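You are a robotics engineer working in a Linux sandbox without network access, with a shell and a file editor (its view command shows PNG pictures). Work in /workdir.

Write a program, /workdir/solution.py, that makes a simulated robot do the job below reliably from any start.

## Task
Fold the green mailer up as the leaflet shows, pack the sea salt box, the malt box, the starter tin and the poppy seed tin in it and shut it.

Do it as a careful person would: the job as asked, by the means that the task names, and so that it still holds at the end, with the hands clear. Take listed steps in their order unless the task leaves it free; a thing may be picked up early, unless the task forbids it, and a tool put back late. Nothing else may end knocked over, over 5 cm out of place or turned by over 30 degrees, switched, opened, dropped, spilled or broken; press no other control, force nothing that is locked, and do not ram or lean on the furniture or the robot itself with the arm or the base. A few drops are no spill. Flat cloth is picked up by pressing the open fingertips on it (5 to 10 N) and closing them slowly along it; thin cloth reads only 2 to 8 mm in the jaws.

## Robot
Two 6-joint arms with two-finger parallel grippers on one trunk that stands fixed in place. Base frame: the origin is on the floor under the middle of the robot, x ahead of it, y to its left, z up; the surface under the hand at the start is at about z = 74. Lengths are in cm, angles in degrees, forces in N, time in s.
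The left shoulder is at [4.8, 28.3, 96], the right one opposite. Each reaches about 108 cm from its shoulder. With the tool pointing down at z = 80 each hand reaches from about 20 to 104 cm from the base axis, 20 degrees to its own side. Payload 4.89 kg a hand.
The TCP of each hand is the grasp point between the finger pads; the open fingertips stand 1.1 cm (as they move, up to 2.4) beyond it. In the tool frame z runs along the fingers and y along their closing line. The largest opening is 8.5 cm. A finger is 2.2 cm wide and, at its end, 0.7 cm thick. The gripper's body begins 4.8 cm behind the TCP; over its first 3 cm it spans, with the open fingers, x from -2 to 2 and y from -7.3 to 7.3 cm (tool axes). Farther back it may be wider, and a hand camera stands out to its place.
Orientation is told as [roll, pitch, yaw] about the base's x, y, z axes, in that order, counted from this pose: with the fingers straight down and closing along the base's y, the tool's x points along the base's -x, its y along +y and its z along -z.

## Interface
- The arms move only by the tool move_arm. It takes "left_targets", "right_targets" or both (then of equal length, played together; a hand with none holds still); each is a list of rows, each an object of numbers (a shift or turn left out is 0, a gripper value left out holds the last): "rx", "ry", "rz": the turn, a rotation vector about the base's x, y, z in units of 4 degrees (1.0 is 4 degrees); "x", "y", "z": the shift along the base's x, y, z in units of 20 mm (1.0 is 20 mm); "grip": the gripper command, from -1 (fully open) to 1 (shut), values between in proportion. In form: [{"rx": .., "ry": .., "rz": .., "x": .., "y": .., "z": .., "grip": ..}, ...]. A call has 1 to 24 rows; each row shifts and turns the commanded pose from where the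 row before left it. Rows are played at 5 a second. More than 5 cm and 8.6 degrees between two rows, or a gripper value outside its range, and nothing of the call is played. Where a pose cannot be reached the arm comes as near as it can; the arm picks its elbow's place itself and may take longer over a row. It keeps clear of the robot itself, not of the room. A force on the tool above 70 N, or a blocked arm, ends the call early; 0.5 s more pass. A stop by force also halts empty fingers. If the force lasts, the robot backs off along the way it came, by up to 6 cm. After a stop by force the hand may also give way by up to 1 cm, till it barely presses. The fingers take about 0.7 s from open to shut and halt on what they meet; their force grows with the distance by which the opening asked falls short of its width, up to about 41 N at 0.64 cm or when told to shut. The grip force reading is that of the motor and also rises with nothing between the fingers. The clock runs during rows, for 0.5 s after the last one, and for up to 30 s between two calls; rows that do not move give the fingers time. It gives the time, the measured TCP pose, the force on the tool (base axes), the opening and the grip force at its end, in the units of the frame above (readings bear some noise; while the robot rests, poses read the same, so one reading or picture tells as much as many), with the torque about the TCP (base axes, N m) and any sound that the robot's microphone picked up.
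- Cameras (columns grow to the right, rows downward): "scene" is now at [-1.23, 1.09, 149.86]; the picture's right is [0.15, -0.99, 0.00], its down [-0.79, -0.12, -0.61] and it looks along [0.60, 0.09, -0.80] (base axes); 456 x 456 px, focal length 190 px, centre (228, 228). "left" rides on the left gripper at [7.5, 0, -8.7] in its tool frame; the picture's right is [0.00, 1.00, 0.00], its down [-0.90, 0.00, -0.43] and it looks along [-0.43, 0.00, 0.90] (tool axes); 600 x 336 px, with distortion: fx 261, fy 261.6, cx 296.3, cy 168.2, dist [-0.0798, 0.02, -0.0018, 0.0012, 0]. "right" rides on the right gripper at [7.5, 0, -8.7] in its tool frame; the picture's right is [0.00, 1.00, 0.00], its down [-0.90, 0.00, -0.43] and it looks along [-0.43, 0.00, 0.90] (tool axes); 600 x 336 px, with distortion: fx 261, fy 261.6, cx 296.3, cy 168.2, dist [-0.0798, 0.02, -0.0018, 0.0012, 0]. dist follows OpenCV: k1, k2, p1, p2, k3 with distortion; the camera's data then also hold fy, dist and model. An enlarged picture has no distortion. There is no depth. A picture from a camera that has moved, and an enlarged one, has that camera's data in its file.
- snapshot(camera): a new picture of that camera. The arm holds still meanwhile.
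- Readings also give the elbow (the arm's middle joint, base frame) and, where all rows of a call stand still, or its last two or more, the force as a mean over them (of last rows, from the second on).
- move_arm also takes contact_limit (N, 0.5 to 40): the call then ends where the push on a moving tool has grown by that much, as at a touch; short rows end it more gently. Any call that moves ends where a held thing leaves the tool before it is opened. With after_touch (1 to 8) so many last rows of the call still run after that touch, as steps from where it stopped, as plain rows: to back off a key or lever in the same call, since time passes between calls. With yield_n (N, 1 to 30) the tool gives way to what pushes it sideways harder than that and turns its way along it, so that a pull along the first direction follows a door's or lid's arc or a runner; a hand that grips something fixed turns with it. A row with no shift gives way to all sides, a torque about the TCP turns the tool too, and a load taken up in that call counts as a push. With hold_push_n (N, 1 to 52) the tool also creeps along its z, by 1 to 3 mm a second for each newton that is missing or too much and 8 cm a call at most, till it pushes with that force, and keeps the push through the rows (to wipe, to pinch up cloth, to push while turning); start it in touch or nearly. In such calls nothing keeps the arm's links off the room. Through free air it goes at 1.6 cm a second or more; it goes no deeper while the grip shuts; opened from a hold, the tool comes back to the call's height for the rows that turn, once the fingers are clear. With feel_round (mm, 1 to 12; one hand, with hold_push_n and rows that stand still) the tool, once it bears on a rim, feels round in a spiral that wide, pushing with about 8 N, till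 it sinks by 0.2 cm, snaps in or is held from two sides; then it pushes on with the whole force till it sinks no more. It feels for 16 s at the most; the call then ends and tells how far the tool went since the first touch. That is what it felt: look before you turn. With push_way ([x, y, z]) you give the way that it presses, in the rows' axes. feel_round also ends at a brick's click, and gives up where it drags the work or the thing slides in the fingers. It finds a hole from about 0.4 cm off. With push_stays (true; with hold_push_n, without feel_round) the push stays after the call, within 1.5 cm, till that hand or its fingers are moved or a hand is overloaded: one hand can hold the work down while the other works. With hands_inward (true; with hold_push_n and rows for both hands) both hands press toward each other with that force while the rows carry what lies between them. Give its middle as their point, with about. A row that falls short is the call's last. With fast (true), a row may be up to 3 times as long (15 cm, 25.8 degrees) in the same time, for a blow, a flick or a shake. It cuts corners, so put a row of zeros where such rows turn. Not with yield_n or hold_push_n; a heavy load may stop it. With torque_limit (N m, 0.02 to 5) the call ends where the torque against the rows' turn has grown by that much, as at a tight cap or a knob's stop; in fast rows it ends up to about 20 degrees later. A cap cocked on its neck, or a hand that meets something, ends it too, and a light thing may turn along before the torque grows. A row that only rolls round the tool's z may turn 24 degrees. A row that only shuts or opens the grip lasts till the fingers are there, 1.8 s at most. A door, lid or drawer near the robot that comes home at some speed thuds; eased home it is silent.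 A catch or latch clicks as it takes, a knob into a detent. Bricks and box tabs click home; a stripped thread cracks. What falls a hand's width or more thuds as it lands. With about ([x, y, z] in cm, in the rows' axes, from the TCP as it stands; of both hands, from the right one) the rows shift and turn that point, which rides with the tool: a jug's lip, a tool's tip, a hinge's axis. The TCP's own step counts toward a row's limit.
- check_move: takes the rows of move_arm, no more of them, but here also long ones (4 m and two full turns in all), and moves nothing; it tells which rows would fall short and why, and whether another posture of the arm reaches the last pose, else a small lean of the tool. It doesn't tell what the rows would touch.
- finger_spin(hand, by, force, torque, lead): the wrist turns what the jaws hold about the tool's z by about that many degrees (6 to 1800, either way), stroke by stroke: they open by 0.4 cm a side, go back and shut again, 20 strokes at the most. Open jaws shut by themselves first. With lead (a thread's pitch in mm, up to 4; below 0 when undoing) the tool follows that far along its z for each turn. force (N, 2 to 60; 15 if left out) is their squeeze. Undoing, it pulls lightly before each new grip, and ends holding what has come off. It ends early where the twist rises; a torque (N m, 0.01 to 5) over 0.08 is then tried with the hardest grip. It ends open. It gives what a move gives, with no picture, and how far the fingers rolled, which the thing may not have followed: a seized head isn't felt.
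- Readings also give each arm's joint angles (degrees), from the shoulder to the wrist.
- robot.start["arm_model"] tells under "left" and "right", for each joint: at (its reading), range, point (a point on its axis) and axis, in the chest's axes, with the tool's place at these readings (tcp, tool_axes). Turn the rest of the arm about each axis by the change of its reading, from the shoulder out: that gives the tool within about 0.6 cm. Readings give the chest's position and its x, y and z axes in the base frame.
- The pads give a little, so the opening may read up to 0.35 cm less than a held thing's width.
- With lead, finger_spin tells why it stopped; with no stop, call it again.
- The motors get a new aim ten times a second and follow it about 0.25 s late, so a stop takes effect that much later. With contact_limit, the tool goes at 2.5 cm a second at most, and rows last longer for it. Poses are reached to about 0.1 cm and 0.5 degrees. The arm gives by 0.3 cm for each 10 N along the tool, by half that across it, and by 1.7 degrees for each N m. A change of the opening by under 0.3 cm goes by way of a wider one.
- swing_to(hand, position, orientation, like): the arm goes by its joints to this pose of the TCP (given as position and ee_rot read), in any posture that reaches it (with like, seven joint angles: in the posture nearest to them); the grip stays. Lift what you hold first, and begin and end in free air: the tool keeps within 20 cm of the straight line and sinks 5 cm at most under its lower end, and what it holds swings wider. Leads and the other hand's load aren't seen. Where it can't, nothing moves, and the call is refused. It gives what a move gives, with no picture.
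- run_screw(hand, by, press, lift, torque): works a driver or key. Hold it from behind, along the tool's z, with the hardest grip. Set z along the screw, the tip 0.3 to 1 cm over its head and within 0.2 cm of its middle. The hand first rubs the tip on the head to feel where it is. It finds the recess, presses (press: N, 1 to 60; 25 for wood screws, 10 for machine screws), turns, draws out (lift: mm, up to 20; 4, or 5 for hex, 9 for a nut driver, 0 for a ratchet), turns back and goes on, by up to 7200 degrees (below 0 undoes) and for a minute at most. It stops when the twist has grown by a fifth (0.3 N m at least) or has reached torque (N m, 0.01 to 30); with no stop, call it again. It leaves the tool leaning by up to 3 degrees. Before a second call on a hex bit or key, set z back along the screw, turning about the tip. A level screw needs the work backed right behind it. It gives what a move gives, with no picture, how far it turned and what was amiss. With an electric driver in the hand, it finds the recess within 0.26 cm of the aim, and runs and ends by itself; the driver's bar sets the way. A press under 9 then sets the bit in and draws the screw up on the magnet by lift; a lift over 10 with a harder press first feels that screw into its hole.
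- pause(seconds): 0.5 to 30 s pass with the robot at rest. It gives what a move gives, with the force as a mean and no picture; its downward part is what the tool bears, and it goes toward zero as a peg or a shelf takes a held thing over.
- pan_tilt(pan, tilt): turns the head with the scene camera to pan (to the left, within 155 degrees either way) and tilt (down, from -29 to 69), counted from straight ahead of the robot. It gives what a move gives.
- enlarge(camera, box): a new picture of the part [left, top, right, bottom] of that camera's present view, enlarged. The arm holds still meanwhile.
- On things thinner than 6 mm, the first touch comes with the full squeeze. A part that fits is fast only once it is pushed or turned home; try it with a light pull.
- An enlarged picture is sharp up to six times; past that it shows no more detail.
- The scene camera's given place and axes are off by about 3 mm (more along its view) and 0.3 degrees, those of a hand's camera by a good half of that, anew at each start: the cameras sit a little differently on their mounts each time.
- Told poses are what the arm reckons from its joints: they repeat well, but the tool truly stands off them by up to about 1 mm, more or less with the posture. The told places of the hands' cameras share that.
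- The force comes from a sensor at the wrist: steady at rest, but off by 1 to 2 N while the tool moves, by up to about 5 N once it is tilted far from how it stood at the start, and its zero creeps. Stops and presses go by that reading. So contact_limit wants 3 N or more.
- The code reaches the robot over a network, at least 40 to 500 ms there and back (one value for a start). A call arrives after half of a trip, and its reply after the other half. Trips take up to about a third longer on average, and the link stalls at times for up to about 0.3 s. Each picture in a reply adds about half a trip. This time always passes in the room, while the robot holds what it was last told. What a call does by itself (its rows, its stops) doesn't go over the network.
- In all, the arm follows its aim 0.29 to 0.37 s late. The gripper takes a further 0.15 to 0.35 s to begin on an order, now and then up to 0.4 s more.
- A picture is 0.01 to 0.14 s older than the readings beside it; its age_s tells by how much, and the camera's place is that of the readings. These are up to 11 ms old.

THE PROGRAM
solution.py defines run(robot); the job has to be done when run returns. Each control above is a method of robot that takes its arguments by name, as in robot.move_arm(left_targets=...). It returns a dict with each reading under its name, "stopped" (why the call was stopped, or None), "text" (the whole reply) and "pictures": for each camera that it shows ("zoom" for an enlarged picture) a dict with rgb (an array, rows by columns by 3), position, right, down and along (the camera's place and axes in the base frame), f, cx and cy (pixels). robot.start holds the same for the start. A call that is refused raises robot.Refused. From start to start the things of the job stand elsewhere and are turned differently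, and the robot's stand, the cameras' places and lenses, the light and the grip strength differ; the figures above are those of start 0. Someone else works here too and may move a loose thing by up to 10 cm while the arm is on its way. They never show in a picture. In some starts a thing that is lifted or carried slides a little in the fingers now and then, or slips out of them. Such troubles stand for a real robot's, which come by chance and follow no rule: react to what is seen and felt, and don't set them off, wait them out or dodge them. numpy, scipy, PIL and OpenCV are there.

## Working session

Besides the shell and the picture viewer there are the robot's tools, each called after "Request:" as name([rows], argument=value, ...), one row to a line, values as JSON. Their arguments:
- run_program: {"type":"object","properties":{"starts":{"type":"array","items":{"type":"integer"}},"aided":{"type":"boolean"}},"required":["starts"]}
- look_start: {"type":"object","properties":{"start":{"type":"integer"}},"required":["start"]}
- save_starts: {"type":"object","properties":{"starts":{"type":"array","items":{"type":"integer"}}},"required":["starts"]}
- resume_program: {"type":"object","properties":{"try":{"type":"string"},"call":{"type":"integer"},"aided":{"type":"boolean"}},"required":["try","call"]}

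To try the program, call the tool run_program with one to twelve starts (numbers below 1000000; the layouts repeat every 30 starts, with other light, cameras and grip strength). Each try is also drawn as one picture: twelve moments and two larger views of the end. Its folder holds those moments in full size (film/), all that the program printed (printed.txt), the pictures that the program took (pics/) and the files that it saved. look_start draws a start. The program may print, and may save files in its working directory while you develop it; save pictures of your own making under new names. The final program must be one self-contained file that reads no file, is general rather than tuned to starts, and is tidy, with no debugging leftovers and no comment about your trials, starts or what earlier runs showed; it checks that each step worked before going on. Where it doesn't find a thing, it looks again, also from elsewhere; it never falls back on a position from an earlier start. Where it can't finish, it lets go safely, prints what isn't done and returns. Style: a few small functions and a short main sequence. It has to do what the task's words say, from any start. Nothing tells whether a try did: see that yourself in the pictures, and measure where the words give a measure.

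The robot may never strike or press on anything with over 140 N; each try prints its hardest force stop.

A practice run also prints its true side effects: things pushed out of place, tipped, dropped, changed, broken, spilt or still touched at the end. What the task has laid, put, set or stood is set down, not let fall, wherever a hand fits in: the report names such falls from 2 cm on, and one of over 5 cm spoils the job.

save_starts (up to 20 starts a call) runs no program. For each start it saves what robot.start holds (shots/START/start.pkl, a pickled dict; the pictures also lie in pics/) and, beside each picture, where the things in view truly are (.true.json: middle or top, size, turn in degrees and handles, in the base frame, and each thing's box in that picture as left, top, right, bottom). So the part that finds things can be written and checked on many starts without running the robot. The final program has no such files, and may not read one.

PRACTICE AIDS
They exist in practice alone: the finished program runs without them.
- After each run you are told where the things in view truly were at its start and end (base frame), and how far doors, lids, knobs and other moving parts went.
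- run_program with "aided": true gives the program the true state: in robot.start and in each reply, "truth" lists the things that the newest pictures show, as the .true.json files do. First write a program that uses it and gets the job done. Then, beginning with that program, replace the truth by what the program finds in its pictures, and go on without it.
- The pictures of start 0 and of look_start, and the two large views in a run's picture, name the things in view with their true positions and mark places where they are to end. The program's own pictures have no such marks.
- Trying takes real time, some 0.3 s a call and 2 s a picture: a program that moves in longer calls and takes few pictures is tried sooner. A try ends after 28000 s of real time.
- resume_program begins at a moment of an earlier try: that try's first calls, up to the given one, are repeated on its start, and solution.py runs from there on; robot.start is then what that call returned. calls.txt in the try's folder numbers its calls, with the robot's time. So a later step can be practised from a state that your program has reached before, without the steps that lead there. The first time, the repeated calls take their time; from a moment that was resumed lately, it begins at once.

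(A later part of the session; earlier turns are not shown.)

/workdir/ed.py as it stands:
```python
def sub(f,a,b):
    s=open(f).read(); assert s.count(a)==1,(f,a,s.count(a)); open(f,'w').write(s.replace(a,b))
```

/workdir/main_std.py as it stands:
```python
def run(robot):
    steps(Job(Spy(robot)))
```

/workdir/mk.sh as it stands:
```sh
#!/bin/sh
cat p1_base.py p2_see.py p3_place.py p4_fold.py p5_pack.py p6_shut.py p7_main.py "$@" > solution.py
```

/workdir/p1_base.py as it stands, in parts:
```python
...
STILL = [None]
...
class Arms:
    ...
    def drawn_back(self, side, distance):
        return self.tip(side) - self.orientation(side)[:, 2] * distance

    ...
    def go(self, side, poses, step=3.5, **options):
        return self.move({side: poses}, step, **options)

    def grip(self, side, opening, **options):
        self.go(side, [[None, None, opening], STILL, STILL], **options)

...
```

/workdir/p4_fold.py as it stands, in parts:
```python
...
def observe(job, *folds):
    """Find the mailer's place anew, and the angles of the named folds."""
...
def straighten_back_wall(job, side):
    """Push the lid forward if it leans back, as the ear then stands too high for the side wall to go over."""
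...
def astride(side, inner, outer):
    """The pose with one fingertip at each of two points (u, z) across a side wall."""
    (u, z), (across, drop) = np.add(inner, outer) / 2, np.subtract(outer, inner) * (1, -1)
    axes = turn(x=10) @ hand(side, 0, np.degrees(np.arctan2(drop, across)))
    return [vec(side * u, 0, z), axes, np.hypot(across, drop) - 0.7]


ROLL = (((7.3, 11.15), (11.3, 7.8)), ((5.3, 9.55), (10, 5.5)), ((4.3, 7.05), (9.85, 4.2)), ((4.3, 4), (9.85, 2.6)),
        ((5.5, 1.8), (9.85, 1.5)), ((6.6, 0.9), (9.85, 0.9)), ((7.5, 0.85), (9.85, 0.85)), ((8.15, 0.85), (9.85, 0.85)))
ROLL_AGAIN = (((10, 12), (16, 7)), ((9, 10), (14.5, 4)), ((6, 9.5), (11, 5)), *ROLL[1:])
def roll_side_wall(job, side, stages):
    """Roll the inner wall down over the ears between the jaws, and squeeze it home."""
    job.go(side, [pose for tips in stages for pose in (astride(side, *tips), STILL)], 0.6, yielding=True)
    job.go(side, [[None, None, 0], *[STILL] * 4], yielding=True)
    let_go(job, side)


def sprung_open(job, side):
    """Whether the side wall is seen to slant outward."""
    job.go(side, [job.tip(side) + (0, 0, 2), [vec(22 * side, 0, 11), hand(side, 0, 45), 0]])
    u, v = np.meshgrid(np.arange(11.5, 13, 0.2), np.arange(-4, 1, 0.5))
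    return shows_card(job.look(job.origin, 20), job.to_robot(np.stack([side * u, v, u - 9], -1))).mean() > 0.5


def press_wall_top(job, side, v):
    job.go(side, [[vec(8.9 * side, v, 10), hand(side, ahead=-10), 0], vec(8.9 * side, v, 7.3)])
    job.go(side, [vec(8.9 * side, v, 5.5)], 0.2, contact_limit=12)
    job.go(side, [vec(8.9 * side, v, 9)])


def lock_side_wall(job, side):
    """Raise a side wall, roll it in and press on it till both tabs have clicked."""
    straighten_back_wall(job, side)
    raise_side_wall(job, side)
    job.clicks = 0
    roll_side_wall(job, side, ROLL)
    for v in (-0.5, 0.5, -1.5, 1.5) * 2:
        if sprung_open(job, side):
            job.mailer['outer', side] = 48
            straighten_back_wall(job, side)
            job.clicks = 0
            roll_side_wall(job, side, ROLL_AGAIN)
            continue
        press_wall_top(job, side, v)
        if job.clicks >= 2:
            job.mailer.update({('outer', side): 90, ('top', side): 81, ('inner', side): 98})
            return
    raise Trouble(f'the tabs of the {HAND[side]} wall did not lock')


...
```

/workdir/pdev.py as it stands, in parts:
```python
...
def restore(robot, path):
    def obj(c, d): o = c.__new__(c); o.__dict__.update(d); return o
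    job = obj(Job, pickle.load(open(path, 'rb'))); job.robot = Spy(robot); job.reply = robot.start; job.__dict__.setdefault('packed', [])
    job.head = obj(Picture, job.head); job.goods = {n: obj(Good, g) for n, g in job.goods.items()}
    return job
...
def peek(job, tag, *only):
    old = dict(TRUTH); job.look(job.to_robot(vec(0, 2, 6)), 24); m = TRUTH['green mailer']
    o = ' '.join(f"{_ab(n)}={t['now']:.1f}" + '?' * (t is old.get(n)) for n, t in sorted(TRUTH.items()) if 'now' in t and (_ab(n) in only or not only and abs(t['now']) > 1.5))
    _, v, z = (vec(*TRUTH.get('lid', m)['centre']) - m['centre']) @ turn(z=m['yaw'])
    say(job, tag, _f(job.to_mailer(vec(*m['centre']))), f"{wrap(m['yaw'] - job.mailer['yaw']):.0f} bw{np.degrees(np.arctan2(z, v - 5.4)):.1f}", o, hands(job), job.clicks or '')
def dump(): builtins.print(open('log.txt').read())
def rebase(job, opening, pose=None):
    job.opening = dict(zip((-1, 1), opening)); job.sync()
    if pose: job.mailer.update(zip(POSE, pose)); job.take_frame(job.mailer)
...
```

```bash
cd /workdir && for d in runs/07[7-9]* runs/08[0-2]* runs/090*; do f=$d/log.txt; [ -f $f ] && echo "$d: $(sed -n '/fold_front_wall/,/fold_side_walls/p' $f | grep -E 'stop:|sprung_open' | sed -E 's/.*stopped in row ([0-9]+) \((.).*/stop\1\2/; s/.*sprung_open (.).*err \[([^]]*)\].*BW=([0-9]+) FW=([0-9]+).* LIW=([0-9]+).*LWT=([0-9]+).*/L:\1 e\2 bw\3 fw\4 \5,\6/; s/.*sprung_open (.).*err \[([^]]*)\].*BW=([0-9]+) FW=([0-9]+).* RIW=([0-9]+).*RWT=([0-9]+).*/R:\1 e\2 bw\3 fw\4 \5,\6/' | head -5 | tr '\n' ';')"; done | cut -c1-200
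```

```text
runs/077_start10: 
runs/077_start11: R:F e-0.10 0.04 bw86 fw90 101,78;L:F e0.05 -0.04 bw90 fw89 100,79;
runs/077_start12: stop24r;R:F e-0.13 0.14 bw86 fw89 101,78;L:F e0.09 0.21 bw90 fw89 101,78;
runs/077_start13: R:F e0.12 0.12 bw88 fw90 102,77;stop24l;L:F e0.06 0.03 bw90 fw89 103,76;
runs/077_start2: stop24r;R:F e-0.33 0.09 bw87 fw89 103,76;L:F e-0.23 0.23 bw90 fw89 101,78;
runs/077_start8: stop8r;stop1r;R:F e0.00 0.04 bw87 fw89 97,82;stop24l;L:F e0.06 0.05 bw90 fw89 103,76;
runs/078_start10: 
runs/079_start10: stop24r;R:F e0.01 -0.03 bw86 fw89 98,6;stop24l;L:F e-0.12 -0.01 bw90 fw88 102,78;
runs/079_start12: R:F e0.13 0.06 bw87 fw89 102,77;stop24l;L:F e0.17 0.12 bw90 fw89 101,78;
runs/079_start14: R:F e-0.12 -0.09 bw86 fw89 103,76;L:F e-0.04 -0.00 bw89 fw89 103,6;
runs/079_start15: R:F e0.04 0.15 bw86 fw89 102,78;stop24l;L:F e0.01 0.11 bw90 fw89 103,76;
runs/079_start16: R:F e-0.05 -0.02 bw89 fw89 102,76;L:F e-0.01 0.05 bw89 fw89 101,78;
runs/079_start17: R:F e0.04 0.17 bw86 fw89 102,77;stop24l;L:F e0.09 0.18 bw90 fw89 102,77;
runs/080_start14: stop24r;R:F e-0.08 -0.10 bw87 fw89 103,76;L:F e-0.06 0.05 bw90 fw89 102,6;
runs/080_start18: R:F e0.21 0.12 bw86 fw90 102,77;L:F e0.32 0.06 bw90 fw89 102,6;
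runs/080_start19: stop24r;R:F e0.03 -0.05 bw88 fw89 100,79;stop24l;L:F e-0.02 0.06 bw90 fw89 104,76;
runs/080_start20: R:F e0.00 0.03 bw86 fw89 102,77;L:F e0.05 0.11 bw90 fw90 99,80;
runs/080_start21: R:F e0.05 -0.06 bw86 fw89 102,77;stop24l;L:F e0.21 0.05 bw90 fw89 102,6;
runs/080_start22: R:F e0.01 -0.01 bw86 fw89 102,78;L:F e0.05 0.09 bw90 fw89 102,77;
runs/080_start23: R:F e-0.06 0.10 bw86 fw89 101,78;stop24l;L:F e0.03 -0.07 bw89 fw89 102,77;
runs/080_start24: 
runs/081_start20: R:F e-0.01 0.03 bw87 fw89 99,80;stop24l;L:F e0.05 0.05 bw90 fw89 103,76;
runs/081_start24: R:F e0.11 0.05 bw87 fw89 101,78;L:F e0.25 -0.00 bw90 fw89 103,76;
runs/081_start25: R:F e0.00 -0.03 bw86 fw89 101,78;L:F e0.02 0.15 bw90 fw89 102,78;
runs/081_start26: R:F e0.02 0.09 bw86 fw89 101,78;L:F e0.05 -0.03 bw90 fw89 103,76;
runs/081_start27: R:F e0.07 0.04 bw86 fw89 102,77;stop24l;L:F e0.00 -0.06 bw90 fw89 100,79;
runs/081_start28: stop8r;R:F e0.08 0.05 bw86 fw89 98,81;L:F e0.17 0.01 bw90 fw89 102,77;
runs/081_start29: stop24r;R:F e0.06 0.09 bw87 fw89 102,77;stop24l;L:F e0.00 0.04 bw90 fw89 103,76;
runs/081_start3: stop24r;R:F e0.10 -0.04 bw87 fw89 102,77;L:F e0.08 -0.14 bw90 fw89 101,78;
runs/082_start20: 
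runs/090_start30: R:F e0.15 0.06 bw86 fw89 103,76;stop24l;L:F e0.14 -0.03 bw90 fw89 103,76;
runs/090_start33: R:F e0.04 -0.02 bw86 fw89 102,6;stop24l;stop9l;L:F e0.04 -0.20 bw90 fw89 98,81;
runs/090_start34: stop24r;R:F e-0.00 -0.04 bw88 fw89 102,77;stop24l;L:F e-0.08 -0.05 bw88 fw89 103,76;
runs/090_start35: R:F e-0.11 0.06 bw89 fw89 101,78;L:F e0.02 0.21 bw89 fw90 100,80;
runs/090_start36: R:F e0.08 0.02 bw87 fw89 102,77;L:F e0.09 0.02 bw90 fw89 102,77;
runs/090_start37: R:F e0.26 0.05 bw88 fw89 100,79;stop24l;L:F e0.14 0.12 bw91 fw89 108,70;L:F e0.14 0.12 bw91 fw89 108,70;L:F e0.24 0.12 bw91 fw88 107,70;
runs/090_start50: stop1r;R:F e0.03 0.02 bw86 fw89 98,81;stop24l;L:T e0.19 0.20 bw90 fw89 46,55;L:F e0.24 0.33 bw90 fw89 103,76;
runs/090_start54: stop24r;R:F e-0.02 -0.04 bw87 fw89 99,80;L:F e0.09 0.01 bw89 fw89 98,81;
```

```bash
cd /workdir && sed -n 184,197p runs/090_start37/calls.txt; ls runs/090_start37/pics | sed -n 1,200p | tr '\n' ' ' | cut -c1-1500; grep -n "sprung\|stop" runs/090_start50/log.txt | cut -c1-200
```

```text
184 420.2 s move_arm
185 425.2 s move_arm
186 425.7 s enlarge
187 431.9 s move_arm
188 434.8 s move_arm
189 436.8 s move_arm
190 439.4 s move_arm
191 440.8 s move_arm
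192 443.1 s move_arm
193 443.6 s enlarge
194 447.0 s move_arm
195 449.5 s move_arm
196 450.7 s move_arm
197 454.0 s move_arm
000_left.json 000_left.png 000_right.json 000_right.png 000_scene.json 000_scene.png 001_scene.json 001_scene.png 003_zoom.json 003_zoom.png 007_left.json 007_left.png 011_left.json 011_left.png 014_zoom.json 014_zoom.png 016_zoom.json 016_zoom.png 017_zoom.json 017_zoom.png 019_zoom.json 019_zoom.png 025_right.json 025_right.png 031_right.json 031_right.png 042_zoom.json 042_zoom.png 043_zoom.json 043_zoom.png 044_zoom.json 044_zoom.png 050_right.json 050_right.png 055_right.json 055_right.png 066_zoom.json 066_zoom.png 067_zoom.json 067_zoom.png 068_zoom.json 068_zoom.png 071_zoom.json 071_zoom.png 082_zoom.json 082_zoom.png 083_zoom.json 083_zoom.png 084_zoom.json 084_zoom.png 087_zoom.json 087_zoom.png 098_zoom.json 098_zoom.png 099_zoom.json 099_zoom.png 100_zoom.json 100_zoom.png 109_zoom.json 109_zoom.png 117_zoom.json 117_zoom.png 139_zoom.json 139_zoom.png 153_zoom.json 153_zoom.png 154_zoom.json 154_zoom.png 160_zoom.json 160_zoom.png 166_zoom.json 166_zoom.png 174_zoom.json 174_zoom.png 179_zoom.json 179_zoom.png 185_zoom.json 185_zoom.png 186_zoom.json 186_zoom.png 195_zoom.json 195_zoom.png 203_zoom.json 203_zoom.png 214_zoom.json 214_zoom.png 215_zoom.json 215_zoom.png 224_zoom.json 224_zoom.png 232_zoom.json 232_zoom.png 237_zoom.json 237_zoom.png 243_zoom.json 243_zoom.png 248_zoom.json 248_zoom.png 253_zoom.json 253_zoom.png 259_zoom.json 259_zoom.png 264_zoom.json 264_zoom.png 269_zoom.json 269_zoom.png 274_zoom.json 274_zoom.png 
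9:   stop: stopped in row 2 (left hand): the held thing left the tool
11:   stop: stopped in row 2 (left hand): the held thing left the tool
25:   stop: stopped in row 1 (right hand): the held thing left the tool
26:293s #129 sprung_open False err [0.03 0.02] -0.6 | BW=86 FW=89 LBE=83 LFE=88 RBE=89 RFE=90 RIW=98 ROW=90 RWT=81
32:   stop: stopped in row 24 (left hand): the held thing left the tool
33:353s #155 sprung_open True err [0.19 0.20] -0.0 | BW=90 FW=89 LBE=89 LFE=88 LIW=46 LOW=64 LWT=55 RBE=90 RFE=90 RIW=96 ROW=90 RWT=83
35:379s #164 sprung_open False err [0.24 0.33] -1.0 | BW=90 FW=89 LBE=90 LFE=90 LIW=103 LOW=90 LWT=76 RBE=90 RFE=90 RIW=96 ROW=90 RWT=84
```

```bash
cd /workdir && cat > main.py <<'EOF'
def run(robot):
    job = restore(robot, '/workdir/runs/090_start37/job_hand1.pkl')
    rebase(job, (0, 0))
    side = -1
    job.mailer['outer', side] = 90; observe(job)
    peek(job, 'start', 'LIW', 'LWT', 'LOW', 'LBE', 'LFE', 'BW', 'FW')
    job.go(side, [pose for tips in ROLL_AGAIN for pose in (astride(side, *tips), STILL)], 0.6, yielding=True)
    peek(job, 'rolled', 'LIW', 'LWT', 'LOW', 'LBE', 'LFE', 'BW', 'FW')
    job.go(side, [[None, None, 0], *[STILL] * 4], yielding=True)
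    peek(job, 'pinched', 'LIW', 'LWT', 'LOW', 'LBE', 'LFE', 'BW', 'FW')
    job.grip(side, 3, yielding=True)
    peek(job, 'opened', 'LIW', 'LWT', 'LOW', 'LBE', 'LFE', 'BW', 'FW')
    job.go(side, [job.drawn_back(side, 7)])
    sprung_open(job, side)
    press_wall_top(job, side, -0.5)
    peek(job, 'pressed', 'LIW', 'LWT', 'LOW', 'LBE', 'LFE', 'BW', 'FW')
    dump()
EOF
./mk.sh pdev.py main.py
```

```text
(no output)
```

Request:
resume_program(try="090_start37", call=196, aided=true)

```text
start 37: the program ran to its end; ended at 484 s after 16 calls; force stops 0; side effects: kit box front is still touched; picture: runs/091_start37/film.png
truly, at the start (base frame, cm): green mailer middle [78.5, 11.4, 74.1], turned -117.0 degrees; sea salt box middle [91.3, 43.8, 74.9], turned -17.0 degrees; green mailer inside top [78.8, 11.3, 74.3], turned -117.0 degrees; malt box middle [67.2, -19.8, 74.9], turned 90.0 degrees; starter tin middle [76.7, 36.1, 74.9], turned -172.0 degrees; poppy seed tin middle [76.6, -14.9, 74.9], turned 115.0 degrees; green mailer right inner wall middle [69.9, -5.7, 74.1], turned to 0.0 degrees (shut 90.0, open 0.0); green mailer left front ear middle [76.1, 25.3, 74.1], turned to -0.0 degrees (shut 90.0, open 0.0); green mailer right wall top middle [71.4, -2.7, 74.1], turned to 0.0 degrees (shut 90.0, open 0.0); green mailer right front ear middle [66.0, 5.0, 74.1], turned to -0.0 degrees (shut 90.0, open 0.0); blue handle middle [70.9, 56.0, 77.0], turned 0.0 degrees; green mailer front wall middle [70.9, 15.2, 74.1], turned to 0.0 degrees (shut 90.0, open 0.0); green mailer right outer wall middle [72.9, 0.3, 74.1], turned to -0.0 degrees (shut 90.0, open 0.0); red handle middle [80.9, 55.0, 77.0], turned 0.0 degrees;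 green mailer left outer wall middle [84.0, 22.5, 74.1], turned to -0.0 degrees (shut 90.0, open 0.0); green mailer left wall top middle [85.5, 25.6, 74.1], turned to 0.0 degrees (shut 90.0, open 0.0)
truly, at the end (base frame, cm): green mailer middle [72.3, 0.2, 74.2], turned -89.0 degrees; sea salt box middle [91.3, 43.8, 74.9], turned -17.0 degrees; green mailer inside top [72.7, 0.2, 74.3], turned -89.0 degrees; malt box middle [81.6, -27.5, 74.9], turned 1.0 degrees; starter tin middle [76.7, 36.1, 74.9], turned -172.0 degrees; poppy seed tin middle [64.8, -28.0, 74.9], turned 121.0 degrees; green mailer right front ear middle [69.4, -8.8, 77.2], turned to 89.5 degrees (shut 90.0, open 0.0); green mailer left wall top middle [72.2, 9.3, 80.3], turned to 80.6 degrees (shut 90.0, open 0.0); green mailer left lid wing middle [77.3, 10.8, 85.5], turned to 1.0 degrees (shut 90.0, open 0.0); green mailer front wall middle [66.9, 0.2, 77.2], turned to 88.8 degrees (shut 90.0, open 0.0); green mailer right wall top middle [72.5, -8.8, 80.4], turned to 80.8 degrees (shut 90.0, open 0.0); green mailer right inner wall middle [72.5, -8.4, 77.4], turned to 98.5 degrees (shut 90.0, open 0.0); green mailer right outer wall middle [72.5, -9.1, 77.3], turned to 89.6 degrees (shut 90.0, open 0.0); green mailer left inner wall middle [72.2, 8.9, 77.4], turned to 98.7 degrees (shut 90.0, open 0.0); green mailer left outer wall middle [72.2, 9.6, 77.2], turned to 89.6 degrees (shut 90.0, open 0.0); green mailer left front ear middle [69.1, 9.2, 77.1], turned to 89.5 degrees (shut 90.0, open 0.0)
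truly, parts that move: green mailer right inner wall turns from 90 (shut) to 0 (open) degrees: 0 at the start, 0 to 110.1 on the way, 98.5 at the end; green mailer left front ear turns from 90 (shut) to 0 (open) degrees: -0 at the start, -0 to 168.6 on the way, 89.5 at the end; green mailer right wall top turns from 90 (shut) to 0 (open) degrees: 0 at the start, -0.5 to 99.1 on the way, 80.8 at the end; green mailer right front ear turns from 90 (shut) to 0 (open) degrees: -0 at the start, -0 to 166.5 on the way, 89.5 at the end; green mailer front wall turns from 90 (shut) to 0 (open) degrees: 0 at the start, -3 to 89.7 on the way, 88.8 at the end; green mailer right outer wall turns from 90 (shut) to 0 (open) degrees: -0 at the start, -0 to 90.2 on the way, 89.6 at the end; green mailer left outer wall turns from 90 (shut) to 0 (open) degrees: -0 at the start, -0 to 90.4 on the way, 89.6 at the end; green mailer left wall top turns from 90 (shut) to 0 (open) degrees: 0 at the start, 0 to 99 on the way, 80.6 at the end
0s #1 observe [72.3 -0.1 -90.0] e[0.3 0.0]-1
0s #2 start [-0.3 -0.0 0.2] 1 bw180.0 FW=89.1 LFE=89.5 LIW=107.7 LOW=89.8 LWT=69.8 l[-9.1 -0.5 8.9] F[-0 -0 -1] w0.0 r[5.1 -5.4 3.5] F[0 0 1] w0.3 2
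464s #5 rolled [-0.2 0.1 0.2] -0 bw180.0 FW=89.1 LBE=89.7 LFE=89.7 LIW=109.1 LOW=90.1 LWT=71.0 l[-9.2 0.1 1.0] F[-4 0 3] w0.9 r[5.2 -5.3 3.6] F[5 -0 1] w0.3 2
468s #7 pinched [-0.2 0.1 0.2] -0 bw180.0 FW=89.1 LBE=89.8 LFE=89.8 LIW=107.8 LOW=90.3 LWT=72.4 l[-9.2 0.1 1.0] F[-4 1 4] w0.9 r[5.2 -5.3 3.6] F[5 -0 1] w0.3 2
471s #9 opened [-0.3 -0.0 0.2] 1 bw180.0 FW=89.0 LBE=89.5 LFE=89.5 LIW=103.8 LOW=89.7 LWT=75.4 l[-9.0 0.1 0.9] F[1 -0 -0] w3.0 r[5.1 -5.3 3.5] F[1 0 1] w0.3 2
476s #12 sprung_open False err [0.39 0.01] -1.0 | BW=91 FW=89 LBE=90 LFE=90 LIW=103 LOW=90 LWT=76 RBE=90 RFE=90 RIW=98 ROW=90 RWT=81
484s #15 press_wall_top clicks 4
484s #16 pressed [-0.3 -0.0 0.2] 1 bw90.5 BW=90.6? FW=88.8 LBE=89.5? LFE=89.5 LIW=98.7 LOW=89.6 LWT=80.6 l[-9.0 -0.5 8.8] F[0 -0 0] w0.0 r[5.1 -5.3 3.6] F[1 1 1] w0.3 4
```

```bash
cd /workdir && python3 - <<'EOF'
from ed import sub
sub('p4_fold.py', """    roll_side_wall(job, side, ROLL)
    for v in (-0.5, 0.5, -1.5, 1.5) * 2:
        if sprung_open(job, side):
            job.mailer['outer', side] = 48
            straighten_back_wall(job, side)
            job.clicks = 0
            roll_side_wall(job, side, ROLL_AGAIN)
            continue
        press_wall_top(job, side, v)
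        if job.clicks >= 2:
            job.mailer.update({('outer', side): 90, ('top', side): 81, ('inner', side): 98})
            return
""", """    for stages in (ROLL, *[ROLL_AGAIN] * 5):
        roll_side_wall(job, side, stages)
        if sprung_open(job, side):
            job.mailer['outer', side], job.clicks = 48, 0
            straighten_back_wall(job, side)
            continue
        for v in (-0.5, 1):
            press_wall_top(job, side, v)
            if job.clicks >= 2:
                job.mailer.update({('outer', side): 90, ('top', side): 81, ('inner', side): 98})
                return
""")
EOF
cp main_std.py main.py; ./mk.sh pdev.py main.py; python3 -c "import solution"
```

```text
(no output)
```

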